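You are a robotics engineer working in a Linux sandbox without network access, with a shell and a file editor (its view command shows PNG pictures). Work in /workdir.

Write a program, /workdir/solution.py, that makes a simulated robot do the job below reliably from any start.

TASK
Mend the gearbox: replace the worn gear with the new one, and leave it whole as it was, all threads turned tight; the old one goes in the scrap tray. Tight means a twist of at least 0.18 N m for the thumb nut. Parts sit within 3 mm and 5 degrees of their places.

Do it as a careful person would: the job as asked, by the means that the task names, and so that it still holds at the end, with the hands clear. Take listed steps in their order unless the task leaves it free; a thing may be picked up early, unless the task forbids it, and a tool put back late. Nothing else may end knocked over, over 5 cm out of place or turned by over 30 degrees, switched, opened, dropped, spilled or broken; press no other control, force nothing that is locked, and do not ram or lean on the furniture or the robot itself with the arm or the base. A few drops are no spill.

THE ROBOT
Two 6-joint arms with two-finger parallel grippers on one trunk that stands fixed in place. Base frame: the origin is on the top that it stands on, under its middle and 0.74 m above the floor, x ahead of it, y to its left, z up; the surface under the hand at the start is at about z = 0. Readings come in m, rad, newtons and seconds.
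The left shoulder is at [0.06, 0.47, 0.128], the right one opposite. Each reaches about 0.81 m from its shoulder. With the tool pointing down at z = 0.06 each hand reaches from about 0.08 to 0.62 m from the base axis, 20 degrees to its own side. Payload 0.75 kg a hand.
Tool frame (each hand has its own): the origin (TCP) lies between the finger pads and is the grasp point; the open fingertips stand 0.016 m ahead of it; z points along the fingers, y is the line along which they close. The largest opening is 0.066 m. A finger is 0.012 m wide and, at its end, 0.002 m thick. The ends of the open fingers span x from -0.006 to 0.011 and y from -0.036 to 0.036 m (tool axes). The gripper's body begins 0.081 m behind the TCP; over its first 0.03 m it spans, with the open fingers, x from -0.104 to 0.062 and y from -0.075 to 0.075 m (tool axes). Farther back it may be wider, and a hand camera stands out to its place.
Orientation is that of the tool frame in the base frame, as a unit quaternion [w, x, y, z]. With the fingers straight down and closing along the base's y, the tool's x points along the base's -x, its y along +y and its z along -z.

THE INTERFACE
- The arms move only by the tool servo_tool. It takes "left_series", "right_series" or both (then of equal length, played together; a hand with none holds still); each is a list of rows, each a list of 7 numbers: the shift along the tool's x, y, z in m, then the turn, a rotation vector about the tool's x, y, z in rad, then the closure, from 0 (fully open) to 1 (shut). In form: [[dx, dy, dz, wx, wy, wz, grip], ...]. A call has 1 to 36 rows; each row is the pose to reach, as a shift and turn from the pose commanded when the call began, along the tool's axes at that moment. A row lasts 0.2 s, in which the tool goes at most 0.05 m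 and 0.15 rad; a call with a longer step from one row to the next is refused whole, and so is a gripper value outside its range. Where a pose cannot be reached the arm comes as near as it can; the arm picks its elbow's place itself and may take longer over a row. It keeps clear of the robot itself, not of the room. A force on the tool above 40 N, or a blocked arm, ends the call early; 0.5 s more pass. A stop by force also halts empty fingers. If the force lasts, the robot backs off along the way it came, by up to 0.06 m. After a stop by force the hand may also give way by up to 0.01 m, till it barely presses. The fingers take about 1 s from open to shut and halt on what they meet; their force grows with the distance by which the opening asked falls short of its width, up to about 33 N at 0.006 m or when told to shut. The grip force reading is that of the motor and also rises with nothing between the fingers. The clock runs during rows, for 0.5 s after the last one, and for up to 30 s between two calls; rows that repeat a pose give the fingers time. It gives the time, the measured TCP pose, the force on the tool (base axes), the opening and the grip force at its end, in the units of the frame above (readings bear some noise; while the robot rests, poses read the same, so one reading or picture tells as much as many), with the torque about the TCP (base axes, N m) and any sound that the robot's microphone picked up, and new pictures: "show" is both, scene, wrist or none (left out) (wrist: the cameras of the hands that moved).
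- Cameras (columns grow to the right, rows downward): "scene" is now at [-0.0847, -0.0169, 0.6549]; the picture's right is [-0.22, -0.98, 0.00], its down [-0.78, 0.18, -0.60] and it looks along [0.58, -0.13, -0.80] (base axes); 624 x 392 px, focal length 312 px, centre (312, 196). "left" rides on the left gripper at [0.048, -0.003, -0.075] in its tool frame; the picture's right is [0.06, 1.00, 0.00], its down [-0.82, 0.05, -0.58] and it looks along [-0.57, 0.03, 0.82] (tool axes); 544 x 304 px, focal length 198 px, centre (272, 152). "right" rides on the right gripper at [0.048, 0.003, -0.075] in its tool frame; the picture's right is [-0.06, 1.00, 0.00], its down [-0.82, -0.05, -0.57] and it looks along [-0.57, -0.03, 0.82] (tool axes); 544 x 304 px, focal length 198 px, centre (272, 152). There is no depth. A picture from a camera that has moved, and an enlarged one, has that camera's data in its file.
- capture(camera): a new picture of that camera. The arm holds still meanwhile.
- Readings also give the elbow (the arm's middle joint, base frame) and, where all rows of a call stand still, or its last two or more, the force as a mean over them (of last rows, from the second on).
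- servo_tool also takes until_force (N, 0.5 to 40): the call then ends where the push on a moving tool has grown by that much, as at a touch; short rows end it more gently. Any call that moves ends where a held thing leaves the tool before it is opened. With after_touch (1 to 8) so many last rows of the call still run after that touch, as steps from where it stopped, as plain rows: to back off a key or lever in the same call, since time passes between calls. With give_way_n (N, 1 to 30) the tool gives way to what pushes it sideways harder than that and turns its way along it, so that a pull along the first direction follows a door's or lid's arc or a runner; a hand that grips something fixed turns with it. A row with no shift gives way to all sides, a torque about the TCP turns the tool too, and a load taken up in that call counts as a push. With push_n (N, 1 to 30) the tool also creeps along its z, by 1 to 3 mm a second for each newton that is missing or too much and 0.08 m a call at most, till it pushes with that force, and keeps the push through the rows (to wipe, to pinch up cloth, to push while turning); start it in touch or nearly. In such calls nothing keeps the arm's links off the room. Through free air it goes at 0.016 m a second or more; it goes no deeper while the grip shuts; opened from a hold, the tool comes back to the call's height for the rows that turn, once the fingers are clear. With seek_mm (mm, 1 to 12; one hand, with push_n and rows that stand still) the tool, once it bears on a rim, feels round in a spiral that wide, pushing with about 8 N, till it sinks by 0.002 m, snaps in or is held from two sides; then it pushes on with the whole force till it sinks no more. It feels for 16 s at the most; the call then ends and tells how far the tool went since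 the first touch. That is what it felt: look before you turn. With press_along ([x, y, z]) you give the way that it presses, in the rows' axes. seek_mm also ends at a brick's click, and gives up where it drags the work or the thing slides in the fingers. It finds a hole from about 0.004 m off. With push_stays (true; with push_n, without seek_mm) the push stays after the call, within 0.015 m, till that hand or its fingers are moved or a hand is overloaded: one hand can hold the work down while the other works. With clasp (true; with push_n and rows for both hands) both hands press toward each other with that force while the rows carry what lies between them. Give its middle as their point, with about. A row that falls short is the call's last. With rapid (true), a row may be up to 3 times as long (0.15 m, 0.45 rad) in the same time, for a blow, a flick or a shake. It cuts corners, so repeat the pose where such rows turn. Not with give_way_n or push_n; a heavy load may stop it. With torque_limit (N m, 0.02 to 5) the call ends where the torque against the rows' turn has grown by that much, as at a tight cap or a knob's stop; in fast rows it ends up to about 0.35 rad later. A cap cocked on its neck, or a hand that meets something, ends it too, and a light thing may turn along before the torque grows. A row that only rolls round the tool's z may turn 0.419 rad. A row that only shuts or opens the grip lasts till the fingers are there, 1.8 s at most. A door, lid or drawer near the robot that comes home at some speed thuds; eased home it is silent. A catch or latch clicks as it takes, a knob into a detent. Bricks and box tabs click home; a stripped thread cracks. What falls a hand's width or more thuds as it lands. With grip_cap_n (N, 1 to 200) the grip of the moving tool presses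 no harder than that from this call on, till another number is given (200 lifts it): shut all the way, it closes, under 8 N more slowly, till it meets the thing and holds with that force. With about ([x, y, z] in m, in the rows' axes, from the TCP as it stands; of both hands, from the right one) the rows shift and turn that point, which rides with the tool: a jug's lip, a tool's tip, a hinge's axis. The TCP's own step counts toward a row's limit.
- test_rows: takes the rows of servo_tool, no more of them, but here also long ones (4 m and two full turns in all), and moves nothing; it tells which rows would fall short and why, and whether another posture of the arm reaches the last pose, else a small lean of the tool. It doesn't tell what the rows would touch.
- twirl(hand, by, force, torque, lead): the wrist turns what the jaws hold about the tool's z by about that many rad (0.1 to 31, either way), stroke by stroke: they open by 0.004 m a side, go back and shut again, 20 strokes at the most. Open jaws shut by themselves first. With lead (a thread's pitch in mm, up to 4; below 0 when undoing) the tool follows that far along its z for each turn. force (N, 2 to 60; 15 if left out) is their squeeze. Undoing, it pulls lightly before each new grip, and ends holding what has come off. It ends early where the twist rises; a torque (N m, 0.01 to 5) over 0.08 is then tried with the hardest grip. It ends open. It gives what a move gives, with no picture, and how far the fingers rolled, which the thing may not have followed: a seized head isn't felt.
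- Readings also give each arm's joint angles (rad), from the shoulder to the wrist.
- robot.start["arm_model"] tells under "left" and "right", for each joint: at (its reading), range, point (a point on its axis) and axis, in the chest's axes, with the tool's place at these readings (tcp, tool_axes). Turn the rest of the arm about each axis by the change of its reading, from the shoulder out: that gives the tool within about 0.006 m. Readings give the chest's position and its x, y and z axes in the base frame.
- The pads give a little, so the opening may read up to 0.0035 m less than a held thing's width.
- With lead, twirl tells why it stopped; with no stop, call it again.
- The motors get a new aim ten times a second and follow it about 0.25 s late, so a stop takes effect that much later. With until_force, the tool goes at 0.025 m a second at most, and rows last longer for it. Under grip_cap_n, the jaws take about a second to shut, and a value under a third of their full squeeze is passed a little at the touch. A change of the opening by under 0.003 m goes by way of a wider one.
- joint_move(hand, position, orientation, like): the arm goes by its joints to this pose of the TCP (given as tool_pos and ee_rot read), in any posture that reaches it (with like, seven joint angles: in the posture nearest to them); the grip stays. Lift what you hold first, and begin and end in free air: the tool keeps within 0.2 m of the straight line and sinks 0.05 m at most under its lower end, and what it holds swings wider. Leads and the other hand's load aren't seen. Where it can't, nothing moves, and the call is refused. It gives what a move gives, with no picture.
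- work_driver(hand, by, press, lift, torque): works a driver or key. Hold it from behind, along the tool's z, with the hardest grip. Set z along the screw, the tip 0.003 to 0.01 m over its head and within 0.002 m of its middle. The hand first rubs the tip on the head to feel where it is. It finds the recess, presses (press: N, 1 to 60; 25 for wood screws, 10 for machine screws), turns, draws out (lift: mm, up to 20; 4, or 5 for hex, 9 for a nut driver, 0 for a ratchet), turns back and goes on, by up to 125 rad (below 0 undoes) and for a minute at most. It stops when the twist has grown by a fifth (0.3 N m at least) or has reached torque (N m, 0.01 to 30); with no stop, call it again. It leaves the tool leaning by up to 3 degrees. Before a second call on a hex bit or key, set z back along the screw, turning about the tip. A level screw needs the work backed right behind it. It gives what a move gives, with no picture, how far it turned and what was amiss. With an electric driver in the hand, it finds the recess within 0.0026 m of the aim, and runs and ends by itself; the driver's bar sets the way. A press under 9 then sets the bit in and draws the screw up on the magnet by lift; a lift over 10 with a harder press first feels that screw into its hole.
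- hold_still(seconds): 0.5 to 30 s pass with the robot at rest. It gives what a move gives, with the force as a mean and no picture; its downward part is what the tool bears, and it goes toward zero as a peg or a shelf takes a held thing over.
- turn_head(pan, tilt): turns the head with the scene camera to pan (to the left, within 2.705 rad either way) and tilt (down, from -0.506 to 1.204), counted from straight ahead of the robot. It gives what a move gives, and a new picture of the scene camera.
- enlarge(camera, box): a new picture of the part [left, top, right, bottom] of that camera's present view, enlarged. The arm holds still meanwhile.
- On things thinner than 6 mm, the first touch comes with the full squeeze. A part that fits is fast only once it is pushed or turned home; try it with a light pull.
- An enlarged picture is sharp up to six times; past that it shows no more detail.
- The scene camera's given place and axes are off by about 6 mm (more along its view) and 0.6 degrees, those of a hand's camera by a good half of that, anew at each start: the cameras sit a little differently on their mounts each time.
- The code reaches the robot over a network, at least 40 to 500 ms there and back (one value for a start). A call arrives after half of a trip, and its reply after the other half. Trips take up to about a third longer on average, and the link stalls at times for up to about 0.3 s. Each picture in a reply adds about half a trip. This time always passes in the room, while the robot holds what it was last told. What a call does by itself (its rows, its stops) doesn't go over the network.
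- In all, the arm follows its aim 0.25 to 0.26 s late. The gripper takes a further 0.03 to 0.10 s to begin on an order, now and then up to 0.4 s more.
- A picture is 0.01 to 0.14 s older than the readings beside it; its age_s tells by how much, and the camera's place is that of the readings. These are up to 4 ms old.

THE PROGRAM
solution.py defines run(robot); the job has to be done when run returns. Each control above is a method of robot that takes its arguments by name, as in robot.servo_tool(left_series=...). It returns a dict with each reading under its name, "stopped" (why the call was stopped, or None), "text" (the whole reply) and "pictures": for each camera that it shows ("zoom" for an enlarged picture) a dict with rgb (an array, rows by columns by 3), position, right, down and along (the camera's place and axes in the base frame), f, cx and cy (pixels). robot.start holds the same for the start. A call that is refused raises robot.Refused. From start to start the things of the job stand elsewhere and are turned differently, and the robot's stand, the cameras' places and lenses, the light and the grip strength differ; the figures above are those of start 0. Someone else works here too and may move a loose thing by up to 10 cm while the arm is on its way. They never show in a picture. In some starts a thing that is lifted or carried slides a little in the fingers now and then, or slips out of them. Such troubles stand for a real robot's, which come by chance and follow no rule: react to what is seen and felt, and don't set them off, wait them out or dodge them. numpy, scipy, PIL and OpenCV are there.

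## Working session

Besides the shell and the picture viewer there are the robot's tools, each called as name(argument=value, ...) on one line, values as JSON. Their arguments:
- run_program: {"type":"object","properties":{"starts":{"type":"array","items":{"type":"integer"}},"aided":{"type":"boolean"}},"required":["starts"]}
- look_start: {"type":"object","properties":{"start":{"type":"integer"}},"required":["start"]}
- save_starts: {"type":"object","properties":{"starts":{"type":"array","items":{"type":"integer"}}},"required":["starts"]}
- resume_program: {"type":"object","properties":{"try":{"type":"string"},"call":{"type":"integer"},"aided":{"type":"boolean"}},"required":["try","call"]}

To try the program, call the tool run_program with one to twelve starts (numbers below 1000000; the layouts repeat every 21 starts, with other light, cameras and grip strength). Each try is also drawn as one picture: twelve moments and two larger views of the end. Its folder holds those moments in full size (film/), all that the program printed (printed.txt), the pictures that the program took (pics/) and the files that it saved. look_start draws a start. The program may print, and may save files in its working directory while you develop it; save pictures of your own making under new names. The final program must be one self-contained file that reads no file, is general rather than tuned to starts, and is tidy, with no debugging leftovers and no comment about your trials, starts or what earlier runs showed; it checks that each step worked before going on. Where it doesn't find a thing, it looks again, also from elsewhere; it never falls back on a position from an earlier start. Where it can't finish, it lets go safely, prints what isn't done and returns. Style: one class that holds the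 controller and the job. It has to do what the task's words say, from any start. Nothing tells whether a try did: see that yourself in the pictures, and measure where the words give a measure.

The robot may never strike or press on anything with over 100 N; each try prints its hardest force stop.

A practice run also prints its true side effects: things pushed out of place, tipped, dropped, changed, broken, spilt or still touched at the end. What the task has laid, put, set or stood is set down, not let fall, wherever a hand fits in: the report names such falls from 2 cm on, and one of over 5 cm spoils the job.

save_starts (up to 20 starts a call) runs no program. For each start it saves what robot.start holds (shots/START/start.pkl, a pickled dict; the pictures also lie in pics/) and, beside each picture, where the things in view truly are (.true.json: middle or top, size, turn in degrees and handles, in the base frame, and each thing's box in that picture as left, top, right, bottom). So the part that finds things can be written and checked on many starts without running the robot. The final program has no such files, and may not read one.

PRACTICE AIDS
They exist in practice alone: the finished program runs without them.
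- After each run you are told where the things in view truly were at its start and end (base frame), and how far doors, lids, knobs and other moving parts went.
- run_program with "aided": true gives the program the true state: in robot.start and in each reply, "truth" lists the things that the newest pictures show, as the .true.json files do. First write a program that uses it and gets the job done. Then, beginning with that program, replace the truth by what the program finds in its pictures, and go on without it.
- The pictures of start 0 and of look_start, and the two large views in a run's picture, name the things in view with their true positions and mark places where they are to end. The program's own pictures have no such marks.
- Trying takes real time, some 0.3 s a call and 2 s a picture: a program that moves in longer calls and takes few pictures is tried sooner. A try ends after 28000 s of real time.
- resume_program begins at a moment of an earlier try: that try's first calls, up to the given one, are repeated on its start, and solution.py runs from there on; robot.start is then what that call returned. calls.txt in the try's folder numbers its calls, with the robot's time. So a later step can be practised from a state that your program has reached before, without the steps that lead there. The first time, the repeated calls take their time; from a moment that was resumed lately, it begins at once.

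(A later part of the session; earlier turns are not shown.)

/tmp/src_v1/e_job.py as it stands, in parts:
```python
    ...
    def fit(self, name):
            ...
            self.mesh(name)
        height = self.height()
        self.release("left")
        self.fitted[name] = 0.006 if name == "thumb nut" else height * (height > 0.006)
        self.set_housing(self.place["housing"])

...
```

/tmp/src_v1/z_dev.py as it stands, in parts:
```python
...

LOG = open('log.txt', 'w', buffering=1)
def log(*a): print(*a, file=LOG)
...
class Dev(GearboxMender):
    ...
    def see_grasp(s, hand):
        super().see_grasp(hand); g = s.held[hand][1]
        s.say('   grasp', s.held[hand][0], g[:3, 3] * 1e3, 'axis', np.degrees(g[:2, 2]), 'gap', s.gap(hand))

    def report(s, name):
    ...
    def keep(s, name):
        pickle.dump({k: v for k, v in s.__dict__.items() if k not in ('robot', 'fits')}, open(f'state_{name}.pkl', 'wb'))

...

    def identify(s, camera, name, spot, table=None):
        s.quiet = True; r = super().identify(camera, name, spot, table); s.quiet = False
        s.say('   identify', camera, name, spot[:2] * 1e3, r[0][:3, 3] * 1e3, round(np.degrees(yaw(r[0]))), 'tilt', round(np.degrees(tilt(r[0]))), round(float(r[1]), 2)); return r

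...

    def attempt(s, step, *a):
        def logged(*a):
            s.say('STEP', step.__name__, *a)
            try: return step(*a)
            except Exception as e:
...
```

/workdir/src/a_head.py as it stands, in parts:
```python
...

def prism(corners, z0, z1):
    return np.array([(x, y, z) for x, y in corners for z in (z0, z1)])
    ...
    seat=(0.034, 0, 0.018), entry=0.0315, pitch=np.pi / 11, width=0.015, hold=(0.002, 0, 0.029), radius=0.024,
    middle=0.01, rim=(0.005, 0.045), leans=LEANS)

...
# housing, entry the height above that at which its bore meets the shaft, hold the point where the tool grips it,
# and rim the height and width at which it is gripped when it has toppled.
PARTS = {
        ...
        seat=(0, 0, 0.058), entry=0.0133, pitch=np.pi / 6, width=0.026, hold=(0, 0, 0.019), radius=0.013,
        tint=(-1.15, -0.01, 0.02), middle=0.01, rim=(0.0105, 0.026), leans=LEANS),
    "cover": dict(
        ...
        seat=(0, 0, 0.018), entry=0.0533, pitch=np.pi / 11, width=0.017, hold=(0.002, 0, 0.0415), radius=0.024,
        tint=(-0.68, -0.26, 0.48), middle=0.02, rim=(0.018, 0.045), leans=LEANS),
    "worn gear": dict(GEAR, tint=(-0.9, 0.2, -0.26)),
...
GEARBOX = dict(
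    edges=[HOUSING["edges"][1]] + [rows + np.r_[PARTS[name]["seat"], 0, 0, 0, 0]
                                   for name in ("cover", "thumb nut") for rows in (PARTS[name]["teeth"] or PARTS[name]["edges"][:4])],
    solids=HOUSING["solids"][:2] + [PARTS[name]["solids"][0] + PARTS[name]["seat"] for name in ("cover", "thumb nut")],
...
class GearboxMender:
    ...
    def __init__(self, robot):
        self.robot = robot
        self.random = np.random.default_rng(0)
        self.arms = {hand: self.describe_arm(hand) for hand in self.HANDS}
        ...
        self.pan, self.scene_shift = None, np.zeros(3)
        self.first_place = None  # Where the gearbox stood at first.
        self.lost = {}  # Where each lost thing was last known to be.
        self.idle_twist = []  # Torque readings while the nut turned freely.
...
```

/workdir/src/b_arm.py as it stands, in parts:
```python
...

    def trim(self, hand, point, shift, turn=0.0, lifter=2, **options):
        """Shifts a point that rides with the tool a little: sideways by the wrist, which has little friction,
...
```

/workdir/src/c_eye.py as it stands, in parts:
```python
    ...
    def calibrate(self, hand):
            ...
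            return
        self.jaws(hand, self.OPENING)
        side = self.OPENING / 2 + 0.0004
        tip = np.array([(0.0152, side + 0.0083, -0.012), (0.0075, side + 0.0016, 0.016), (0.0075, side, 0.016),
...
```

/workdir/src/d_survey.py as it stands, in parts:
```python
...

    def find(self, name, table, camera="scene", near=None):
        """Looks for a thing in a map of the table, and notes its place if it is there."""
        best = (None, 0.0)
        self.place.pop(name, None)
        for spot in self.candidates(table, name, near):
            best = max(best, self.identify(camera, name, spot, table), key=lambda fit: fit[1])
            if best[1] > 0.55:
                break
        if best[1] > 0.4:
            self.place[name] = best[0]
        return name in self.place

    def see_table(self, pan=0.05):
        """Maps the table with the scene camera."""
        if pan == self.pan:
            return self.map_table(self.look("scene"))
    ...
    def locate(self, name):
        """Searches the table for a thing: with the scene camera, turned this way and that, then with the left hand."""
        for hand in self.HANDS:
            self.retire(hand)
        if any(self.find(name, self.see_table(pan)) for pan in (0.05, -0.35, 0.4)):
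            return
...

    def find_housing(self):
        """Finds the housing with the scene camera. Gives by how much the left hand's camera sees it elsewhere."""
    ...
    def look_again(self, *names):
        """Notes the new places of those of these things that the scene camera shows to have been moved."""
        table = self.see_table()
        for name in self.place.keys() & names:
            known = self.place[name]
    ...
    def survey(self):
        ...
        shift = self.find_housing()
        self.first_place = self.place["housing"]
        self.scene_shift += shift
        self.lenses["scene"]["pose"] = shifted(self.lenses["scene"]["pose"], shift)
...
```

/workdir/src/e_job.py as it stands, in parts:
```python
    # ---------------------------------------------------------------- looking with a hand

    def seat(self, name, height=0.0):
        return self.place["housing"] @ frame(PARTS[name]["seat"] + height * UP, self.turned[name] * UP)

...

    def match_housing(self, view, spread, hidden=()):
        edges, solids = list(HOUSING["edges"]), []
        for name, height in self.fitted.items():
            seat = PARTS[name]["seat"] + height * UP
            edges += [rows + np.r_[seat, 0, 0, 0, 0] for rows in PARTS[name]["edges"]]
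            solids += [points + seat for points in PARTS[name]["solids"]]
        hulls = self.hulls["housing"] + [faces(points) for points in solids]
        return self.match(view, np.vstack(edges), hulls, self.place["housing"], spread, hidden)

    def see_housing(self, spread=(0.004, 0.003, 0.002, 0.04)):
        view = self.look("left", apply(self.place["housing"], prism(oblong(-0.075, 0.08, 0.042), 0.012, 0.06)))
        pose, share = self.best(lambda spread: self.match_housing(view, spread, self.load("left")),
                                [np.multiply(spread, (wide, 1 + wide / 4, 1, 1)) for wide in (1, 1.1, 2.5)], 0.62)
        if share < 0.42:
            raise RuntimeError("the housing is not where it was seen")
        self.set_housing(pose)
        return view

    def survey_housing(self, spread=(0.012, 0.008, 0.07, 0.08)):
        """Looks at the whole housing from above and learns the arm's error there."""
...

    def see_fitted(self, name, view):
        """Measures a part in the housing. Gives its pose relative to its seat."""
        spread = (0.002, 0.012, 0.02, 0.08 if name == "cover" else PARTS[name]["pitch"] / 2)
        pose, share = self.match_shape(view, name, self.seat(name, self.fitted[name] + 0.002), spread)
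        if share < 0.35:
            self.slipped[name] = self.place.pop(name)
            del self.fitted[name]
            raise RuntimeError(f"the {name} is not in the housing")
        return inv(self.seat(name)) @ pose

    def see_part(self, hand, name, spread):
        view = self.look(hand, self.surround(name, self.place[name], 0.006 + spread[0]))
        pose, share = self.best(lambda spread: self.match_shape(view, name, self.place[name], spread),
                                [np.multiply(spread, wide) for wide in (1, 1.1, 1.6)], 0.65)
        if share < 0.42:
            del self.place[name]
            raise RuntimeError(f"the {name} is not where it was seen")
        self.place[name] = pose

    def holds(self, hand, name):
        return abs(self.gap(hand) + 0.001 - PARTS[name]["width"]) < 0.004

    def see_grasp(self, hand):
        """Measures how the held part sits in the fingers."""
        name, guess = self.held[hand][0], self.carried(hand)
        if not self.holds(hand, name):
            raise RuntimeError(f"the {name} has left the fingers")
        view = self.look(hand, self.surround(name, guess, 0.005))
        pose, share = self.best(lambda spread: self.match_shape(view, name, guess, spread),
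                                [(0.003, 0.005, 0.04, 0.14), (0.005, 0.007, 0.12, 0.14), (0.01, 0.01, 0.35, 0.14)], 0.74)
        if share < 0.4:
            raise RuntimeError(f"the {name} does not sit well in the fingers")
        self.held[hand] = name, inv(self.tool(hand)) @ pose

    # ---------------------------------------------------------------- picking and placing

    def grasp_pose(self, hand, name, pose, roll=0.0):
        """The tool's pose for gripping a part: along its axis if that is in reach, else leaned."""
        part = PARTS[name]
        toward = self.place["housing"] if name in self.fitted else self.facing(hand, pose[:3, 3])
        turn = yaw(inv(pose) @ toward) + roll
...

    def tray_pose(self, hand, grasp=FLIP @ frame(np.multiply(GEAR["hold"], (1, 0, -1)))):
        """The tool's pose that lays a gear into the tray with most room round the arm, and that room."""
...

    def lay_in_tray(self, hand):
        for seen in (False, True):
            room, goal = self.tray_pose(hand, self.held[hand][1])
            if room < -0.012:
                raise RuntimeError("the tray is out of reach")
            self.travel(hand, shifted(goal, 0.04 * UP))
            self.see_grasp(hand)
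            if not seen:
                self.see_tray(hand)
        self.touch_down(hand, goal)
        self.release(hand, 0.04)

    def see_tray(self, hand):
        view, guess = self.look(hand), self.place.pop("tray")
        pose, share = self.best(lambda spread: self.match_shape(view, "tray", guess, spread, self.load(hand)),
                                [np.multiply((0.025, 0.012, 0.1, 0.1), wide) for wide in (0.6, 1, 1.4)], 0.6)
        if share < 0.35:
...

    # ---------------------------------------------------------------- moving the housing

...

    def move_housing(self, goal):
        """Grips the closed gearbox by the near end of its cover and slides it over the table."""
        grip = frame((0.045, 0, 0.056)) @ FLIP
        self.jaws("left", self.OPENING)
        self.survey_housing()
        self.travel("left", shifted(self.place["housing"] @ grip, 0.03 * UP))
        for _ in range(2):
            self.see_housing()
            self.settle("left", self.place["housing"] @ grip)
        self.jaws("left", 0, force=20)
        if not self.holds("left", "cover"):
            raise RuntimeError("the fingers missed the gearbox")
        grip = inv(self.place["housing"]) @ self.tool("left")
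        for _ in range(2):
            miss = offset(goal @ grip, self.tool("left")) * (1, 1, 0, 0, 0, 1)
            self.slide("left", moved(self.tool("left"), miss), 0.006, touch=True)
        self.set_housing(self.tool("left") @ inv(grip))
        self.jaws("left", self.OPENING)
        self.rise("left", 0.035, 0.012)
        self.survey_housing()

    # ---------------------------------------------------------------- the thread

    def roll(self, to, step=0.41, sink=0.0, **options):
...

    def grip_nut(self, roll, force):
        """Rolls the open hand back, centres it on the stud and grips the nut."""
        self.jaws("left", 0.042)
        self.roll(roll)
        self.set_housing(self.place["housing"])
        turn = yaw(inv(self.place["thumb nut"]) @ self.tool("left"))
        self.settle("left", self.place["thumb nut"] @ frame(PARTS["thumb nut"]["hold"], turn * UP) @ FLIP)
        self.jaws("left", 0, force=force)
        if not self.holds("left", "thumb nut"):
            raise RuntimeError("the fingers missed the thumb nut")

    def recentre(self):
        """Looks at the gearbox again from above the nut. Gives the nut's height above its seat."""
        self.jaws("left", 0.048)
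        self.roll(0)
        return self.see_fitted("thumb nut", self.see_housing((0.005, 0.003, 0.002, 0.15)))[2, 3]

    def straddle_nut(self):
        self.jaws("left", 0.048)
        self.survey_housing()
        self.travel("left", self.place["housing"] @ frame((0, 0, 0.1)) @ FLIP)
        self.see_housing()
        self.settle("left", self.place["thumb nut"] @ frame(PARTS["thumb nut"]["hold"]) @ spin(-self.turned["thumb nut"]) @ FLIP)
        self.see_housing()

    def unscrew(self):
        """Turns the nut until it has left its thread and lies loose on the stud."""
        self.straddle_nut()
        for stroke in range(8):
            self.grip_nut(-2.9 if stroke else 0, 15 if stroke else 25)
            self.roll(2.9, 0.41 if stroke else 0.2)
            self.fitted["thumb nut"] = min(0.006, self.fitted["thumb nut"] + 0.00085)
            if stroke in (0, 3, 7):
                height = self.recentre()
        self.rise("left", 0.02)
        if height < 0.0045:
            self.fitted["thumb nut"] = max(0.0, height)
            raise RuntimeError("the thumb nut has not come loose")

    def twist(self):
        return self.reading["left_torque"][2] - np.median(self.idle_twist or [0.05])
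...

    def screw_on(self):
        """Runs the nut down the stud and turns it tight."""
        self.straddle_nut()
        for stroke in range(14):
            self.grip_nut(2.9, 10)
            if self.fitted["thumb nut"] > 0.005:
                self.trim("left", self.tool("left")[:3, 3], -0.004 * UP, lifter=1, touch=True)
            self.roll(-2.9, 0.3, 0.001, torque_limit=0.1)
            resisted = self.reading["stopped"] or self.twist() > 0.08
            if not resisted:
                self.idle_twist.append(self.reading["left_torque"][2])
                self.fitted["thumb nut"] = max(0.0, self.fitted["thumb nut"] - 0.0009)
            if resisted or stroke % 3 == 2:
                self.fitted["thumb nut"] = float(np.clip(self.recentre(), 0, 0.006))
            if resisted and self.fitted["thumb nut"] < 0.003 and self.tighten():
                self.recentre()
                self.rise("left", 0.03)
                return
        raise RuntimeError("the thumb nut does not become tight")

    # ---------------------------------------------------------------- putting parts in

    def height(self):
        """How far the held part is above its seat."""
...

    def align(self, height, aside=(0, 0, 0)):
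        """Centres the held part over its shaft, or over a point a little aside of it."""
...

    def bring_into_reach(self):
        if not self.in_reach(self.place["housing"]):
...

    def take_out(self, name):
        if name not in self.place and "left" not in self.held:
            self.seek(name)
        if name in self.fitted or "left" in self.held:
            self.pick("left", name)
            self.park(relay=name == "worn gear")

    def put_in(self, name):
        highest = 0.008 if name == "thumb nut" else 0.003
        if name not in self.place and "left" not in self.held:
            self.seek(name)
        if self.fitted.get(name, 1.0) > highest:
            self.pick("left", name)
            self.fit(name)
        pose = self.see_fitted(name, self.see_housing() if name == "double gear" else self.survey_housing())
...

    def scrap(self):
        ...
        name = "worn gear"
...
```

```bash
cd /workdir; for d in 025_start34 026_start26 026_start27; do echo "== $d"; grep -E "grasp new gear" runs/$d/log.txt | head -2; done; cat runs/025_start0/printed.txt | head -30; ls runs/025_start0; python3 - <<'E'
import json,glob
T=json.load(open(glob.glob('/workdir/shots/0/pics/*scene.true.json')[0]))
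for t in T: print(t)
E
```

```text
== 025_start34
#190 t299    grasp new gear [ 4.91  0.08 26.82] axis [-5.92 -0.  ] gap 0.015
#192 t303    grasp new gear [ 4.81  0.22 27.19] axis [-6.12 -0.25] gap 0.015
== 026_start26
#172 t307    grasp new gear [ 2.12  0.05 26.54] axis [0.41 0.08] gap 0.015
#174 t311    grasp new gear [ 1.83  0.08 27.1 ] axis [ 0.27 -0.01] gap 0.015
== 026_start27
#201 t340    grasp new gear [ 0.94  0.02 29.25] axis [-0.39 -0.15] gap 0.0148
#203 t346    grasp new gear [ 0.89  0.18 29.32] axis [-0.24 -0.2 ] gap 0.0148
Trying again, as the left arm was stopped on its way.
Trying again, as the double gear is not where it was seen.
The gearbox is mended and tight, and the worn gear lies in the scrap tray.
calls.txt
film
film.png
fits.pkl
log.txt
pics
printed.txt
solution.py
state_bring_into_reach.pkl
state_put_back.pkl
state_put_incover.pkl
state_put_indoublegear.pkl
state_put_innewgear.pkl
state_put_inthumbnut.pkl
state_scrap.pkl
state_screw_on.pkl
state_survey.pkl
state_take_outcover.pkl
state_take_outdoublegear.pkl
state_take_outthumbnut.pkl
state_take_outworngear.pkl
state_unscrew.pkl
time_s
things
```

```bash
cd /workdir; cp -r src /tmp/src_v1b; python3 - <<'E'
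exec(open('tools/ed.py').read())
# ---- head
sub(H,'''middle=0.01, rim=(0.005, 0.045), leans=LEANS)''','''middle=0.01, rim=(0.015, 0.045), leans=LEANS)''')
sub(H,'rim=(0.0105, 0.026)','rim=(0.0205, 0.026)')
sub(H,'rim=(0.018, 0.045)','rim=(0.028, 0.045)')
sub(H,'''# and rim the height and width at which it is gripped when it has toppled.''','''# and rim the tool's height and the width for gripping it when it has toppled.''')
sub(H,'''def prism(corners, z0, z1):''','''def placed(pose, edges):
    return np.c_[apply(pose, edges[:, :3]), edges[:, 3:6] @ pose[:3, :3].T, edges[:, 6]]


def prism(corners, z0, z1):''')
sub(H,'''    edges=[HOUSING["edges"][1]] + [rows + np.r_[PARTS[name]["seat"], 0, 0, 0, 0]
                                   for name in ("cover", "thumb nut") for rows in (PARTS[name]["teeth"] or PARTS[name]["edges"][:4])],''',
'''    edges=[HOUSING["edges"][1]] + [placed(frame(PARTS[name]["seat"]), rows) for name in ("cover", "thumb nut")
                                   for rows in PARTS[name]["teeth"] or PARTS[name]["edges"][:4]],''')
sub(H,'''        self.first_place = None  # Where the gearbox stood at first.
''','''        self.pulled = np.zeros(3)  # How far the robot has moved the gearbox.
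''')
sub(H,'''        self.robot = robot
''','''        self.robot, self.troubles = robot, (RuntimeError, np.linalg.LinAlgError, robot.Refused)
''')
# ---- arm
sub(B,'''    def trim(self, hand''','''    def make_way(self, hand=None):
        """Retires the arms other than this one."""
        for other in self.HANDS:
            if other != hand:
                self.retire(other)

    def trim(self, hand''')
s=open(B).read()
s=s.rstrip('\n')+'''

    def grip(self, hand, width, force):
        """Shuts the fingers. Tells whether they met something of this width."""
        self.arms[hand]["width"] = width
        self.jaws(hand, 0, force)
        return self.holds(hand)

    def holds(self, hand):
        return abs(self.gap(hand) + 0.001 - self.arms[hand]["width"]) < 0.004

'''
open(B,'w').write(s)
# ---- survey
method(S,'find','''
    def find(self, name, table, camera="scene", near=None):
        """Looks for a thing in a map of the table, and notes its place if it is there."""
        self.place.pop(name, None)
        best, spots = (None, 0.0), list(self.candidates(table, name, near))
        if name in self.lost and name in PARTS and norm((self.lost[name] - self.seat(name)[:3, 3])[:2]) < 0.04:
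            spots.insert(0, self.seat(name, 0.003)[:3, 3])
        for spot in spots:
            best = max(best, self.identify(camera, name, spot, table), key=lambda fit: fit[1])
            if best[1] > 0.55:
                break
        if best[1] > 0.4:
            self.place[name] = best[0]
        return name in self.place
''')
sub(S,'''        self.jaws(hand, self.OPENING)
        self.travel(hand, self.tool(hand, above))''','''        self.make_way(hand)
        self.jaws(hand, self.OPENING)
        self.travel(hand, self.tool(hand, above))''')
sub(S,'''        for hand in self.HANDS:
            self.retire(hand)
        if any(''','''        self.make_way()
        if any(''')
method(S,'find_housing','''
    def lose(self, name):
        """Notes that a thing is not where it was thought to be, and ends the present step."""
        self.lost[name], self.toothed = self.place[name][:3, 3], None
        self.fitted.pop(name, None)
        raise RuntimeError(f"the {name} is not where it was")

    def seek(self, name):
        """Finds a thing again if it is lost. A part may also have fallen onto its shaft."""
        if name not in self.lost:
            return
        hand = "left" if norm((self.lost[name] - self.shoulder("left"))[:2]) < 0.66 else "right"
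        if not self.find_by_hand(hand, name, self.lost[name]):
            self.locate(name)
        del self.lost[name]
        if "rim" in SHAPES[name]:
            pose = inv(self.seat(name)) @ self.place[name]
            if norm(pose[:2, 3]) < 0.009 and tilt(pose) < 0.2:
                self.fitted[name] = max(0.0, pose[2, 3])
                self.set_housing(self.place["housing"])

    def find_housing(self):
        """Finds the housing roughly, then with the left hand's camera. Gives the shift between the two places."""
        name = "gearbox" if "cover" in self.fitted else "housing"
        known = {thing: self.place.pop(thing) for thing in self.place.keys() & {"housing", *self.fitted}}
        try:
            if name not in self.place:
                self.locate(name)
            pose = self.place.pop(name)
        finally:
            self.place.update(known)
        self.set_housing(frame((*pose[:2, 3], 0), yaw(pose) * UP))
        if self.arms["left"]["mount_fit"] < 0.65:
            self.travel("left", self.place["housing"] @ frame((0.1, 0, 0.16)) @ FLIP)
            self.calibrate("left")
        self.survey_housing((0.035, 0.01, 0.08, 0.08))
        self.lost.pop("housing", None)
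        return (self.place["housing"] - pose)[:3, 3] * (1, 1, 0)
''')
sub(S,'''        table = self.see_table()
        for name in self.place.keys() & names:''','''        self.make_way()
        table = self.see_table()
        for name in self.place.keys() & names - self.lost.keys():''')
sub(S,'''        for hand in self.HANDS:
            self.retire(hand)
        self.calibrate("left")''','''        self.make_way()
        self.calibrate("left")''')
sub(S,'''        self.first_place = self.place["housing"]
''','')
E
python3 - <<'E'
src=open('/workdir/src/e_job.py').read()
def part(a,b):
    i=src.index(a); j=src.index(b,i); return src[i:j]
new='''
    # ---------------------------------------------------------------- looking with a hand

'''+part('    def seat(self','    def match_housing')+'''    def match_housing(self, view, spread, hidden=()):
        edges, hulls = list(HOUSING["edges"]), list(self.hulls["housing"])
        for name, height in self.fitted.items():
            part, seat = PARTS[name], inv(self.place["housing"]) @ self.seat(name, height)
            edges += [placed(seat, rows) for rows in part["edges"] + part["teeth"] * (name == self.toothed)]
            hulls += [faces(points) for points in self.solids(name, seat)]
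        return self.match(view, np.vstack(edges), hulls, self.place["housing"], spread, hidden)

    def see_housing(self, spread=(0.004, 0.003, 0.002, 0.04)):
        view = self.look("left", apply(self.place["housing"], prism(oblong(-0.075, 0.08, 0.042), 0.012, 0.06)))
        pose, share = self.best(lambda spread: self.match_housing(view, spread, self.load("left")),
                                [np.multiply(spread, (wide, 1 + wide / 4, 1, 1)) for wide in (1, 1.1, 2.5)], 0.62)
        if share < 0.42:
            self.lose("housing")
        self.set_housing(pose)
        return view

'''+part('    def survey_housing','    def see_fitted')+'''    def see_fitted(self, name, view):
        """Measures the height and the turn of a part in the housing. Gives its pose relative to its seat."""
        guess = self.seat(name, self.fitted[name] + 0.002)
        spread = (0.002, 0.012, 0.02, 0.08 if name == "cover" else PARTS[name]["pitch"] / 2)
        pose, share = self.best(lambda spread: self.match_shape(view, name, guess, spread), [spread] * 2, 0.6)
        if share < 0.35:
            self.lose(name)
        pose = inv(self.seat(name)) @ pose
        self.fitted[name] = pose[2, 3] * (pose[2, 3] > 0.002)
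        self.turned[name] += yaw(pose) * (name != "cover")
        self.toothed = name if "gear" in name else None
        self.set_housing(self.place["housing"])
        return pose

    def see_part(self, hand, name, spread):
        view = self.look(hand, self.surround(name, self.place[name], 0.006 + spread[0]))
        pose, share = self.best(lambda spread: self.match_shape(view, name, self.place[name], spread),
                                [np.multiply(spread, wide) for wide in (1, 1.1, 1.6)], 0.65)
        if share < 0.42:
            self.lose(name)
        self.place[name] = pose

    def see_tray(self, hand):
        view = self.look(hand)
        pose, share = self.best(lambda spread: self.match_shape(view, "tray", self.place["tray"], spread, self.load(hand)),
                                [np.multiply((0.025, 0.012, 0.1, 0.1), wide) for wide in (0.6, 1, 1.4)], 0.6)
        if share < 0.35:
            self.lose("tray")
        self.place["tray"] = frame((*pose[:2, 3], 0), yaw(pose) * UP)

    def feel_grasp(self, hand):
        if not self.holds(hand):
            raise RuntimeError(f"the {self.held[hand][0]} has left the fingers")

    def see_grasp(self, hand):
        """Measures how the held part sits in the fingers. Tells whether it could be seen."""
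        self.feel_grasp(hand)
        name, guess = self.held[hand][0], self.carried(hand)
        view = self.look(hand, self.surround(name, guess, 0.005))
        pose, share = self.best(lambda spread: self.match_shape(view, name, guess, spread),
                                [(0.003, 0.005, 0.04, 0.14), (0.005, 0.007, 0.12, 0.14), (0.01, 0.01, 0.35, 0.14)], 0.74)
        if share > 0.4:
            self.held[hand] = name, inv(self.tool(hand)) @ pose
        return share > 0.4

    # ---------------------------------------------------------------- picking and placing

    def grip_for(self, name, pose):
        """The tool's place in the part's frame and the width for gripping it: by its top, or its rim if it has toppled."""
        part = PARTS[name]
        if tilt(pose) > self.TOPPLED and "rim" in part:
            return (-self.PADS[0, 3], 0, part["rim"][0]), part["rim"][1]
        return np.multiply(part["hold"], (-1, 0, 1)), part["width"]

    def grasp_pose(self, hand, name, pose, roll=0.0):
        """The tool's pose for gripping a part, as near to its axis as the table and the reach allow; or None."""
        toward = self.place["housing"] if name in self.fitted else self.facing(hand, pose[:3, 3])
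        turn = roll + (np.arctan2(pose[2, 1], pose[2, 0]) if tilt(pose) > self.TOPPLED else yaw(inv(pose) @ toward))
        if name in ("cover", "thumb nut"):
            turn -= wrap(turn, PARTS[name]["pitch"])
        pads = pose @ spin(turn) @ frame(self.grip_for(name, pose)[0]) @ FLIP @ self.PADS
        floor = np.vstack(self.solids(name, pose))[:, 2].min()
        for lean in sorted(np.arange(-2.7, 2.7, 0.05), key=abs):
            tool = pads @ frame(turn=(0, lean, 0)) @ inv(self.PADS)
            tool = shifted(tool, max(0, floor + 0.002 - apply(tool, [(-0.003, 0, 0.016), (0.008, 0, 0.016)])[:, 2].min()) * UP)
            if (tilt(tool @ FLIP) < 0.86 and apply(tool, prism(oblong(-0.104, 0.062, 0.06), -0.081, -0.11))[:, 2].min() > 0.014
                    and self.reaches(hand, shifted(tool, 0.03 * UP + 0.003 * self.outward(hand, tool[:3, 3])))):
                return tool
        return None

    def best_grasp(self, hand, name):
        """The tool's pose, relative to a part, that grips it with room round the hand and with little roll and lean."""
        pose, options = self.place[name], []
        for roll in np.arange(1 if name in self.fitted or name == "cover" else 12) * np.pi / 6:
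            tool = self.grasp_pose(hand, name, pose, roll)
            if tool is not None:
                cost = 0.002 * abs(yaw(inv(self.facing(hand, tool[:3, 3])) @ tool)) + 0.02 * tilt(inv(pose) @ tool @ FLIP)
                cost += 0.05 * abs(tool[2, 1]) * (tilt(pose) > self.TOPPLED)
                room = min(0.015, self.clearance(hand, self.joints_for(hand, tool), [name]))
                options.append((room - cost, inv(pose) @ tool))
        if not options:
            raise RuntimeError(f"the {name} is out of reach")
        return max(options, key=lambda option: option[0])[1]

    def pick(self, hand, name):
        """Grips a part that lies somewhere or sits in the housing, and lifts it free."""
        self.make_way(hand)
        fitted, width = name in self.fitted, self.grip_for(name, self.place[name])[1]
        self.jaws(hand, width + 0.024)
        if fitted:
            self.see_fitted(name, self.survey_housing())
        else:
            back = frame((0.035 if name == "cover" else 0.01, 0, -0.05))
            self.travel(hand, self.place[name] @ self.best_grasp(hand, name) @ back)
            self.calibrate(hand)
            self.see_part(hand, name, (0.018, 0.012, 0.1, 0.14))
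            width = self.grip_for(name, self.place[name])[1]
            self.jaws(hand, width + 0.024)
        grasp = self.best_grasp(hand, name)
        self.travel(hand, self.place[name] @ grasp @ frame((0, 0, -0.02)))
        for spread in ((0.004, 0.003, 0.03, 0.06), (0.002, 0.002, 0.02, 0.04)):
            if fitted:
                self.see_housing()
            else:
                self.see_part(hand, name, spread)
            self.settle(hand, self.place[name] @ grasp)
        if not self.grip(hand, width, 28):
            self.lose(name)
        self.fitted.pop(name, None)
        grasp, corners = inv(self.tool(hand)) @ self.place[name], np.vstack(self.solids(name))
        self.held[hand] = name, shifted(grasp, (0, -apply(grasp, PARTS[name]["middle"] * UP)[1], 0))
        del self.place[name]
        on_housing = self.distances(corners, ["housing"]).min() < 0.012 or fitted
        self.rise(hand, max(0.02, 0.084 - corners[:, 2].min()) if on_housing else 0.03, 0.008)
        self.feel_grasp(hand)

    def release(self, hand, lift=0.03):
        self.place[self.held[hand][0]] = self.carried(hand)
        del self.held[hand]
        self.jaws(hand, self.arms[hand]["width"] + 0.016)
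        self.rise(hand, lift, 0.012)

    def set_down(self, hand, goal, floor=0.0):
        """Lowers the tool to goal and on until the held part rests on something, and lets it go."""
        name = self.held[hand][0]
        for depth in np.arange(0.006, 0.035, 0.005):
            self.slide(hand, shifted(goal, -depth * UP), 0.006, touch=True)
            self.feel_grasp(hand)
            if self.tool(hand)[2, 3] - (goal[2, 3] - depth) > 0.005:
                self.release(hand, 0.035)
                pose = self.place[name]
                self.place[name] = frame((*apply(pose, 0.005 * UP)[:2], floor), yaw(pose) * UP)
                if tilt(pose) > (0.8 if floor else 0.2):
                    self.lost[name] = pose[:3, 3]
                return
        raise RuntimeError("no support was felt")

    def standing(self, hand, spot):
        """The tool's pose that sets the held part on the table, as nearly upright as the hand can lean."""
        name, grasp = self.held[hand]
        lean = np.clip(np.arctan2(grasp[0, 2], -grasp[2, 2]), -0.85, 0.62)
        tool = self.facing(hand, spot) @ FLIP @ frame(turn=(0, lean, 0))
        corners = np.vstack(self.solids(name, tool @ grasp))
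        return shifted(tool, spot - (*corners.mean(0)[:2], corners[:, 2].min()))

    def free_spots(self, hand, name):
        """The spots in a hand's reach at which the table is bare for a part, nearest to the housing first."""
        room = cv2.distanceTransform(self.see_table()["bare"].astype(np.uint8), cv2.DIST_L2, 5) * 0.002
        spots = GRID[::7, ::7][room[::7, ::7] > 0.036]
        reach = norm((spots - self.shoulder(hand))[:, :2], axis=1)
        spots = spots[(reach > 0.24) & (reach < 0.56)]
        for spot in sorted(spots, key=lambda spot: norm(spot - self.place["housing"][:3, 3])):
            corners = np.vstack(self.solids(name, self.facing(hand, spot)))
            cells = np.clip((GRID[0, 0] - corners)[:, :2] / 0.002, 0, np.array(room.shape) - 1).astype(int)
            if room[cells[:, 0], cells[:, 1]].min() > 0.012:
                yield spot

    def right_hand_room(self, spot):
        """How well the right hand gets at a gear that stands at a spot."""
        goal = self.grasp_pose("right", "worn gear", frame(spot))
        if goal is None:
            return -1.0
        room = min(self.clearance("right", self.joints_for("right", goal @ frame(back)), ["worn gear"], False)
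                   for back in ((0, 0, 0), (0.01, 0, -0.05)))
        return min(room, 0.035) - 0.02 * tilt(goal @ FLIP)

    def park(self, hand):
        """Stands the held part on the table; the worn gear, where the right hand takes it best."""
        name, options = self.held[hand][0], []
        relay = (hand, name) == ("left", "worn gear")
        for spot in self.free_spots(hand, name):
            goal = self.standing(hand, spot)
            if self.reaches(hand, shifted(goal, 0.05 * UP)):
                room = min(self.clearance(hand, self.joints_for(hand, goal)), 0.019)
                if room > 0:
                    options.append((min(room + 0.015, self.right_hand_room(spot)) if relay else room, spot))
                if room > 0.018 and not relay:
                    break
        if not options:
            raise RuntimeError(f"there is no room on the table for the {name}")
        _, spot = max(options, key=lambda option: option[0])
        for height in (0.09, 0.015) if "housing" in self.lost else (0.015,):
            self.travel(hand, shifted(self.standing(hand, spot), height * UP))
        self.see_grasp(hand)
        self.set_down(hand, self.standing(hand, spot))

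'''+part('    def tray_pose','    def lay_in_tray')+'''    def lay_in_tray(self, hand):
        for seen in (False, True):
            room, goal = self.tray_pose(hand, self.held[hand][1])
            if room < -0.012:
                raise RuntimeError("the tray is out of reach")
            self.travel(hand, shifted(goal, 0.04 * UP))
            self.see_grasp(hand)
            if not seen:
                self.see_tray(hand)
        self.set_down(hand, goal, 0.003)

    def in_tray(self, name):
        middle = apply(inv(self.place["tray"]) @ self.place[name], 0.005 * UP)
        return np.all(np.abs(middle) < (0.045, 0.035, 0.028))

'''+part('    # ---------------------------------------------------------------- moving the housing','    def move_housing')+'''    def move_housing(self, goal):
        """Grips the closed gearbox by the near end of its cover and slides it over the table."""
        grip = frame((0.045, 0, 0.056)) @ FLIP
        self.jaws("left", self.OPENING)
        self.survey_housing()
        self.travel("left", shifted(self.place["housing"] @ grip, 0.03 * UP))
        for _ in range(2):
            self.see_housing()
            self.settle("left", self.place["housing"] @ grip)
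        if not self.grip("left", PARTS["cover"]["width"], 20):
            raise RuntimeError("the fingers missed the gearbox")
        start = self.place["housing"]
        grip = inv(start) @ self.tool("left")
        for _ in range(2):
            miss = offset(goal @ grip, self.tool("left")) * (1, 1, 0, 0, 0, 1)
            self.slide("left", moved(self.tool("left"), miss), 0.006, touch=True)
        self.set_housing(self.tool("left") @ inv(grip))
        self.pulled += (self.place["housing"] - start)[:3, 3] * (1, 1, 0)
        self.jaws("left", self.OPENING)
        self.rise("left", 0.035, 0.012)
        self.survey_housing()

'''+part('    # ---------------------------------------------------------------- the thread','    def grip_nut')+'''    def grip_nut(self, roll, force):
        """Rolls the open hand back, centres it on the stud and grips the nut."""
        self.jaws("left", 0.042)
        self.roll(roll)
        self.set_housing(self.place["housing"])
        turn = yaw(inv(self.place["thumb nut"]) @ self.tool("left"))
        self.settle("left", self.place["thumb nut"] @ frame(PARTS["thumb nut"]["hold"], turn * UP) @ FLIP)
        if not self.grip("left", PARTS["thumb nut"]["width"], force):
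            raise RuntimeError("the fingers missed the thumb nut")

    def recentre(self):
        """Looks again at the gearbox and at the nut's height, from above the nut."""
        self.jaws("left", 0.048)
        self.roll(0)
        self.see_fitted("thumb nut", self.see_housing((0.005, 0.003, 0.002, 0.15)))

    def straddle_nut(self):
        self.jaws("left", 0.048)
        self.see_fitted("thumb nut", self.survey_housing())
        self.travel("left", self.place["housing"] @ frame((0, 0, 0.1)) @ FLIP)
        self.see_housing()
        hold = frame(PARTS["thumb nut"]["hold"], -self.turned["thumb nut"] * UP)
        self.settle("left", self.place["thumb nut"] @ hold @ FLIP)
        self.see_housing()

    def unscrew(self):
        """Turns the nut until it has left its thread and lies loose on the stud, unless it has fallen off."""
        self.seek("thumb nut")
        if "thumb nut" not in self.fitted:
            return
        self.bring_into_reach()
        self.straddle_nut()
        for stroke in range(8):
            self.grip_nut(-2.9 if stroke else 0, 15 if stroke else 25)
            self.roll(2.9, 0.41 if stroke else 0.2)
            self.fitted["thumb nut"] = min(0.006, self.fitted["thumb nut"] + 0.00085)
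            if stroke in (0, 3, 7):
                self.recentre()
        self.rise("left", 0.02)
        if self.fitted["thumb nut"] < 0.0045:
            raise RuntimeError("the thumb nut has not come loose")

'''+part('    def twist','    def screw_on')+'''    def screw_on(self):
        """Runs the nut down the stud and turns it tight."""
        if "thumb nut" not in self.fitted:
            self.put_in("thumb nut")
        self.straddle_nut()
        for stroke in range(14):
            self.grip_nut(2.9, 10)
            if self.fitted["thumb nut"] > 0.005:
                self.trim("left", self.tool("left")[:3, 3], -0.004 * UP, lifter=1, touch=True)
            self.roll(-2.9, 0.3, 0.001, torque_limit=0.1)
            resisted = self.reading["stopped"] or self.twist() > 0.08
            if not resisted:
                self.idle_twist.append(self.reading["left_torque"][2])
                self.fitted["thumb nut"] = max(0.0, self.fitted["thumb nut"] - 0.0009)
            if resisted or stroke % 3 == 2:
                self.recentre()
            if resisted and self.fitted["thumb nut"] < 0.003 and self.tighten():
                self.recentre()
                self.rise("left", 0.03)
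                return
        raise RuntimeError("the thumb nut does not become tight")

'''+part('    # ---------------------------------------------------------------- putting parts in','    def align')+'''    def check_grasp(self):
        """Makes sure that the left hand holds its part straight and by its top."""
        name = self.held["left"][0]
        if (not self.see_grasp("left") or tilt(FLIP @ self.held["left"][1]) > 0.3
                or self.arms["left"]["width"] != PARTS[name]["width"]):
            raise RuntimeError(f"the {name} has to be gripped anew")

    def align(self, height, aside=(0, 0, 0)):
        """Centres the held part over its shaft, or over a point a little aside of it."""
        for _ in range(3):
            self.settle("left", shifted(self.over_seat(height), aside), self.bore(), 0.0028)
            self.check_grasp()
            if self.held["left"][0] != "cover":
                self.see_housing()
            miss = apply(self.over_seat(height), self.bore()) + aside - apply(self.tool("left"), self.bore())
            if norm(miss[:2]) < 0.001:
                return

    def lower(self, height):
        """Lowers the held part along its shaft towards a height, and gives the height that it reaches.

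        A short way is left to the shoulder, whose turn moves the tool almost straight down."""
        way = (height - self.height()) * UP
        if norm(way) < 0.02:
            self.trim("left", apply(self.tool("left"), self.bore()), way, lifter=1, touch=True)
        else:
            self.slide("left", shifted(self.tool("left"), way), 0.006, touch=True)
        self.feel_grasp("left")
        return self.height()

    def enter(self, name):
        """Gets the held part's bore onto its shaft. Where it lands on the tip, it is lifted and tried a little aside.

        A small part is aimed slightly short of the shaft, as the soft arm slides it outward when it touches."""
        entry, (short, step) = PARTS[name]["entry"], (0, 0.0026) if name == "cover" else (0.0013, 0.0013)
        axes = self.facing("left", self.seat(name)[:3, 3])[:3, :2]
        for way in ((0, 0), (0, 0), (1, 0), (0, -1), (0, 1), (-1, 0), (2, 0), (0, -2), (0, 2)):
            self.align(entry + 0.006, axes @ (np.multiply(way, step) + (short, 0)))
            if any(self.lower(entry - 0.008) < entry - 0.0035 for _ in range(2)):
                return
            self.rise("left", entry + 0.008 - self.height(), 0.008)
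        raise RuntimeError(f"the {name} does not go onto its shaft")

    def mesh(self, name):
        """Presses the held gear down. Where its teeth land on those of its neighbours, it is lifted and turned."""
        self.toothed = None
        for turn in np.diff((0, 1, -1, 0.5, -0.5, 2, -2, 1.5, -1.5, 0.25, -0.75)) * PARTS[name]["pitch"]:
            if self.lower(-0.005) < 0.006:
                return
            self.rise("left", 0.007, 0.004)
            self.trim("left", apply(self.tool("left"), self.bore()), np.zeros(3), turn)
        raise RuntimeError(f"the {name} does not mesh")

    def step_aside(self):
        """Goes to where the camera sees the housing past a held cover."""
        self.travel("left", self.place["housing"] @ frame((0.03, -0.09, 0.137)) @ FLIP)

    def rehearse_cover(self):
        """Measures the housing with the empty hand, coming the way that the cover will, so with the same play in the joints."""
        self.survey_housing()
        self.step_aside()
        self.travel("left", self.place["housing"] @ frame((0, 0, 0.13)) @ FLIP)
        self.settle("left", self.place["housing"] @ frame((0, 0, 0.097)) @ FLIP, leeway=0.004)
        self.see_housing((0.008, 0.005, 0.002, 0.06))

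    def fit(self, name):
        """Slides the held part onto its shaft, down to its seat; the nut, as far as its thread."""
        self.check_grasp()
        if name == "cover":
            known = self.place["housing"]
            self.step_aside()
            self.see_housing((0.012, 0.006, 0.04, 0.06))
            if norm((self.place["housing"] - known)[:2, 3]) > 0.016:
                self.lose("housing")
            self.set_housing(known)
        self.travel("left", self.over_seat(0.085 - PARTS[name]["seat"][2]))
        self.check_grasp()
        if name == "cover":
            self.align(0.04)
        else:
            self.see_housing((0.008, 0.005, 0.002, 0.06))
        self.enter(name)
        if "gear" in name:
            self.mesh(name)
        else:
            self.lower(0.002 if name == "thumb nut" else -0.005)
        self.fitted[name] = max(0.0, self.height())
        self.release("left")
        self.set_housing(self.place["housing"])

    def sits(self, name):
        """Looks whether a part is down in its seat; the nut, on the start of its thread."""
        if name not in self.fitted:
            return False
        pose = self.see_fitted(name, self.survey_housing())
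        if name == "cover":
            return pose[2, 3] < 0.003 and norm(pose[:2, 3]) < 0.0026 and abs(yaw(pose)) < 0.06
        return pose[2, 3] < (0.008 if name == "thumb nut" else 0.003)

    # ---------------------------------------------------------------- the job

'''+part('    def bring_into_reach','    def take_out')+'''    def take_out(self, name):
        self.seek(name)
        self.pick("left", name)
        self.park("left")
        self.turned["new gear"] = self.turned["worn gear"]

    def put_in(self, name):
        self.seek(name)
        if self.sits(name):
            return
        if name == "cover" and self.place[name][2, 3] < 0.006:
            self.rehearse_cover()
        self.pick("left", name)
        self.fit(name)
        if not self.sits(name):
            raise RuntimeError(f"the {name} does not sit in its place")

    def put_back(self):
        if norm(self.pulled) > 0.02:
            self.move_housing(shifted(self.place["housing"], -self.pulled))

    def scrap(self, name):
        """Lays a gear into the tray, with the hand that has more room there."""
        self.seek(name)
        self.seek("tray")
        if not self.in_tray(name):
            self.look_again("cup", "tray", name)
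            hand = max(self.HANDS, key=lambda hand: self.tray_pose(hand)[0] + 0.004 * (hand == "left"))
            if hand == "right" and self.right_hand_room(self.place[name][:3, 3] * (1, 1, 0)) < 0.003:
                self.take_out(name)
            self.pick(hand, name)
            if tilt(FLIP @ self.held[hand][1]) > 0.9:
                raise RuntimeError(f"the {name} has to be gripped anew")
            self.lay_in_tray(hand)
            self.see_part(hand, name, (0.018, 0.008, 0.1, 0.14))
            if not self.in_tray(name):
                self.lose(name)
        self.make_way()

    def recover(self):
        """Lifts the hands clear and sets down what they still hold."""
        for hand in self.HANDS:
            if hand in self.held and not self.holds(hand):
                self.lost[self.held[hand][0]] = self.carried(hand)[:3, 3]
                del self.held[hand]
            if hand not in self.held and self.arms[hand]["closure"] == 1:
                self.jaws(hand, max(self.gap(hand), 0.02) + 0.016)
            lowest = np.vstack([apply(self.tool(hand), 0.016 * UP), *self.load(hand)])[:, 2].min()
            if lowest < 0.08:
                raised = self.lifted(hand, self.q[hand], self.tool(hand)[2, 3] + 0.084 - lowest)
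                self.slide(hand, self.tool(hand, raised), 0.01)
            if hand in self.held:
                self.feel_grasp(hand)
                self.park(hand)

    def attempt(self, step, *arguments):
        """Runs a step, and after any trouble starts it afresh with empty hands."""
        for tries in range(9):
            try:
                if tries:
                    self.recover()
                if "housing" in self.lost:
                    self.find_housing()
                return step(*arguments)
            except self.troubles as trouble:
                if tries == 8:
                    raise
                print(f"Trying again, as {trouble}.")

    def give_up(self):
        """Sets down what the hands hold and takes them away."""
        for step in (self.recover, self.recover, self.make_way):
            try:
                step()
            except self.troubles as trouble:
                print(f"Could not clear the hands, as {trouble}.")

    def run(self):
        steps = [("finding the things", self.survey), ("undoing the thumb nut", self.unscrew)]
        steps += [(f"taking out the {name}", self.take_out, name)
                  for name in ("thumb nut", "cover", "double gear", "worn gear")]
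        steps += [(f"putting in the {name}", self.put_in, name)
                  for name in ("new gear", "double gear", "cover", "thumb nut")]
        steps += [("tightening the thumb nut", self.screw_on), ("putting the gearbox back", self.put_back),
                  ("scrapping the worn gear", self.scrap, "worn gear")]
        for done, (_, *step) in enumerate(steps):
            try:
                self.attempt(*step)
            except self.troubles as trouble:
                self.give_up()
                print(f"Stopped, as {trouble}. Not done: {', '.join(step[0] for step in steps[done:])}.")
                return
        print("The gearbox is mended and tight, and the worn gear lies in the scrap tray.")
'''
open('/workdir/src/e_job.py','w').write(new)
E
tail -c 300 src/c_eye.py | cat -A | tail -3; tail -c 200 src/d_survey.py | cat -A | tail -3; tail -c 200 src/a_head.py | cat -A | tail -3; cat src/[a-y]_*.py > /tmp/all.py; python3 -m pyflakes /tmp/all.py 2>&1 | head; python3 -c "import ast;ast.parse(open('/tmp/all.py').read())"; wc -l /tmp/all.py
```

```text
        if share > arm["mount_fit"]:$
            arm.update(mount=inv(seen) @ pose @ arm["mount"], mount_fit=share)$
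$
        if "new gear" not in self.place:$
            self.locate("new gear")$
$
        self.turned = dict.fromkeys(PARTS, 0.0)  # How each part is, or is to be, turned in the housing.$
        self.toothed = None  # The gear in the housing whose teeth were last measured.$
$
python3.13: No module named pyflakes
1540 /tmp/all.py
```

```bash
cd /workdir; python3 - <<'E'
exec(open('tools/ed.py').read())
sub(J,'''                self.place[name] = frame((*apply(pose, 0.005 * UP)[:2], floor), yaw(pose) * UP)
                if tilt(pose) > (0.8 if floor else 0.2):
                    self.lost[name] = pose[:3, 3]
                return
''','''                self.place[name] = frame((*apply(pose, 0.005 * UP)[:2], floor), yaw(pose) * UP)
                return pose
''')
sub(J,'''on until the held part rests on something, and lets it go."""''','''on until the held part rests on something, and lets it go. Gives its last pose."""''')
sub(J,'''        self.set_down(hand, self.standing(hand, spot))
''','''        if tilt(self.set_down(hand, self.standing(hand, spot))) > 0.2:
            self.lost[name] = spot
''')
sub(J,'''            if tilt(FLIP @ self.held[hand][1]) > 0.9:
                raise RuntimeError(f"the {name} has to be gripped anew")
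''','')
sub(J,'''        self.fitted[name] = max(0.0, self.height())
        self.release("left")
''','''        height = self.height()
        self.release("left")
        self.fitted[name] = 0.006 if name == "thumb nut" else height * (height > 0.006)
''')
sub(Z,'''        super().see_grasp(hand); g = s.held[hand][1]
        s.say('   grasp', s.held[hand][0], g[:3, 3] * 1e3, 'axis', np.degrees(g[:2, 2]), 'gap', s.gap(hand))
''','''        r = super().see_grasp(hand); g = s.held[hand][1]
        s.say('   grasp', s.held[hand][0], g[:3, 3] * 1e3, 'axis', np.degrees(g[:2, 2]), 'gap', s.gap(hand), r); return r

    def best_grasp(s, hand, name):
        g = super().best_grasp(hand, name); t = s.place[name] @ g
        s.say('   best_grasp', hand, name, 'part tilt', round(np.degrees(tilt(s.place[name]))), 'rel', round(np.degrees(tilt(g @ FLIP))), 'tool tilt', round(np.degrees(tilt(t @ FLIP))), 'roll', round(np.degrees(yaw(inv(s.facing(hand, t[:3, 3])) @ t)))); return g

    def seek(s, name):
        lost = name in s.lost
        super().seek(name)
        if lost: s.say('SOUGHT', name, s.place[name][:3, 3] * 1e3, 'tilt', round(np.degrees(tilt(s.place[name]))), 'fitted', s.fitted.get(name)); s.tell(TN.get(name))

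    def travel(s, hand, goal):
        todo = s.__dict__.get('inject', {})
        key = (s.__dict__.get('step'), s.held[hand][0] if hand in s.held else None)
        if key in todo:
            n, share, turn = todo[key]
            if n: todo[key] = (n - 1, share, turn)
            else:
                del todo[key]
                room, corners = s.route(hand, s.q[hand], s.joints_for(hand, goal))
                path = [q for a, b in zip(corners, corners[1:]) for q in s.swing(hand, a, b)]
                P = np.array([s.tool(hand, q)[:3, 3] for q in [s.q[hand]] + path]); L = np.cumsum(norm(np.diff(P, axis=0), axis=1))
                s.play(hand, path[:max(1, int(np.searchsorted(L, share * L[-1])) + 1)])
                if norm(turn): s.slide(hand, shifted(s.tool(hand) @ frame(turn=turn), 0.02 * UP))
                s.say('INJECT drop', key, s.carried(hand)[:3, 3] * 1e3)
                s.jaws(hand, 0.066); s.note(s.robot.hold_still(seconds=1)); s.jaws(hand, 0)
                raise RuntimeError('injected drop')
        super().travel(hand, goal)
''')
sub(Z,'''    def identify(s, camera, name, spot, table=None):''','''    def identify(s, camera, name, spot, table):''')
sub(Z,'''spot[:2] * 1e3, r[0]''','''spot * 1e3, r[0]''')
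sub(Z,'''            s.say('STEP', step.__name__, *a)
''','''            s.say('STEP', step.__name__, *a); s.step = step.__name__
''')
sub(Z,'''LOG = open(''','''TN = {'thumb nut': 'thumb nut', 'cover': 'gear cover', 'double gear': 'blue double gear', 'worn gear': 'worn gear', 'new gear': 'gear', 'tray': 'scrap tray', 'housing': 'drive housing'}
LOG = open(''')
sub(Z,'''    def attempt(s, step, *a):''','''    def recover(s):
        s.say('RECOVER'); s.step = 'recover'
        try: super().recover()
        except Exception as e:
            s.say('TROUBLE in recover', repr(e)); raise

    def attempt(s, step, *a):''')
sub(Z,"if k not in ('robot', 'fits')","if k not in ('robot', 'fits', 'troubles')")
E
sed -i 's/"STEP|TROUBLE|/"STEP|TROUBLE|INJECT|SOUGHT|/' tools/lg.sh
cat > /tmp/t1.py <<'E'
exec(open('/workdir/tools/sv.py').read())
Fake.Refused=KeyError
for n,m,D in cases():
    m.tries=[]; t=time.time()
    table=m.map_table(m.lenses['scene']); out=[]
    for name in ("leaflet", "gearbox", "tray", "block", "cup", "new gear"):
        k=len(m.tries); ok=m.find(name,table)
        out.append(f"{name[:5]} {'ok' if ok else 'NO'} {max([x[0] for x in m.tries[k:]]+[0]):.2f} {(m.place[name][:3,3]*1e3).round() if ok else ''}")
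    print(n,round(time.time()-t),' | '.join(out),flush=True)
E
timeout 570 python3 /tmp/t1.py
```

```text
22 83 leafl ok 0.58 [ 235. -353.   -1.] | gearb ok 0.73 [380. -23.  -3.] | tray ok 0.83 [ 536. -223.    2.] | block ok 0.94 [281. 102.   3.] | cup ok 0.74 [ 278. -110.   -1.] | new g NO 0.40 
23 139 leafl ok 0.62 [ 259. -203.   -1.] | gearb ok 0.41 [ 401. -121.    0.] | tray ok 0.70 [ 493. -264.   -1.] | block ok 0.78 [280.  98.   0.] | cup NO 0.00  | new g ok 0.63 [189.  39.  23.]
27 160 leafl ok 0.79 [ 220. -303.    7.] | gearb ok 0.57 [391. -22.  -2.] | tray ok 0.57 [ 523. -247.   -0.] | block ok 0.79 [290. 107.   4.] | cup ok 0.70 [ 279. -108.    3.] | new g ok 0.86 [322.  25.  24.]
39 167 leafl ok 0.83 [ 194. -277.    0.] | gearb ok 0.69 [351.  73.   5.] | tray ok 0.72 [ 502. -133.    2.] | block ok 0.97 [261. 203.  -4.] | cup ok 0.70 [252. -12.  -3.] | new g ok 0.66 [ 16. -47.  23.]
```

```bash
cd /workdir; uptime; ps aux --sort=-%cpu | head -5 | cut -c1-150; cat > /tmp/t2.py <<'E'
exec(open('/workdir/tools/sv.py').read())
Fake.Refused=KeyError
import cProfile,pstats
for n,m,D in cases():
    if n!='39': continue
    m.tries=[]; t=time.time()
    print([ (t['name'],t['centre'],t['tilt']) for t in D['start']['truth']['things'] if 'gear'==t['name']] if isinstance(D['start'].get('truth'),dict) else [ (t['name'],t.get('centre'),t.get('tilt')) for t in D['start'].get('truth',[])])
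    table=m.map_table(m.lenses['scene']); out=[]
    for name in ("leaflet", "gearbox", "tray", "block", "cup", "new gear"):
        t=time.time();k=len(m.tries); ok=m.find(name,table)
        print(name,round(time.time()-t),[(round(x[0],2),(x[1][:3,3]*1e3).round(),round(tilt(x[1]),2)) for x in m.tries[k:]],flush=True)
    sheet([overlay(x[2],np.vstack(GEAR['edges']+GEAR['teeth']),x[1],None,.7) for x in m.tries[k:]],2)
    break
E
timeout 570 python3 /tmp/t2.py
```

```text
 01:40:56 up  6:29,  0 users,  load average: 0.01, 0.32, 0.44
USER       PID %CPU %MEM    VSZ   RSS TTY      STAT START   TIME COMMAND
root         1  0.5  0.3  67776 13208 ?        S<Ll Dec21   1:59 /process_api --firecracker-init --addr 0.0.0.0:2024 --max-ws-buffer-size 32768 --bloc
root        15  0.0  0.0      0     0 ?        I    Dec21   0:05 [rcu_preempt]
root       445  0.0  0.0   5544  1068 ?        Sl   Dec21   0:04 line_io_tools/binary_backend --uid 1000 --gid 1000 --startup-timeout 60 --env {"AWS_C
[('gear', [0.45, 0.109, 0.013], 0), ('gear cover', [0.354, 0.085, 0.035], 0), ('thumb nut', [0.354, 0.085, 0.066], 0), ('scrap tray', None, None), ('paper cup', [0.244, -0.004, 0.056], 0), ('leaflet', [0.183, -0.268, 0.133], 0), ('drive housing', [0.383, 0.056, 0.036], 0), ('scrap tray', [0.498, -0.127, 0.014], 0)]
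leaflet 6 [(np.float64(0.83), array([ 194., -277.,    0.]), np.float64(0.03))]
gearbox 9 [(np.float64(0.69), array([351.,  73.,   5.]), np.float64(0.06))]
tray 4 [(np.float64(0.72), array([ 502., -133.,    2.]), np.float64(0.01))]
block 3 [(np.float64(0.97), array([261., 203.,  -4.]), np.float64(0.0))]
cup 1 [(np.float64(0.7), array([252., -12.,  -3.]), np.float64(0.01))]
new gear 148 [(np.float64(0.38), array([449.,  99.,   5.]), np.float64(0.06)), (np.float64(0.12), array([222., -37.,  24.]), np.float64(2.52)), (np.float64(0.66), array([ 16., -47.,  23.]), np.float64(1.49))]
```

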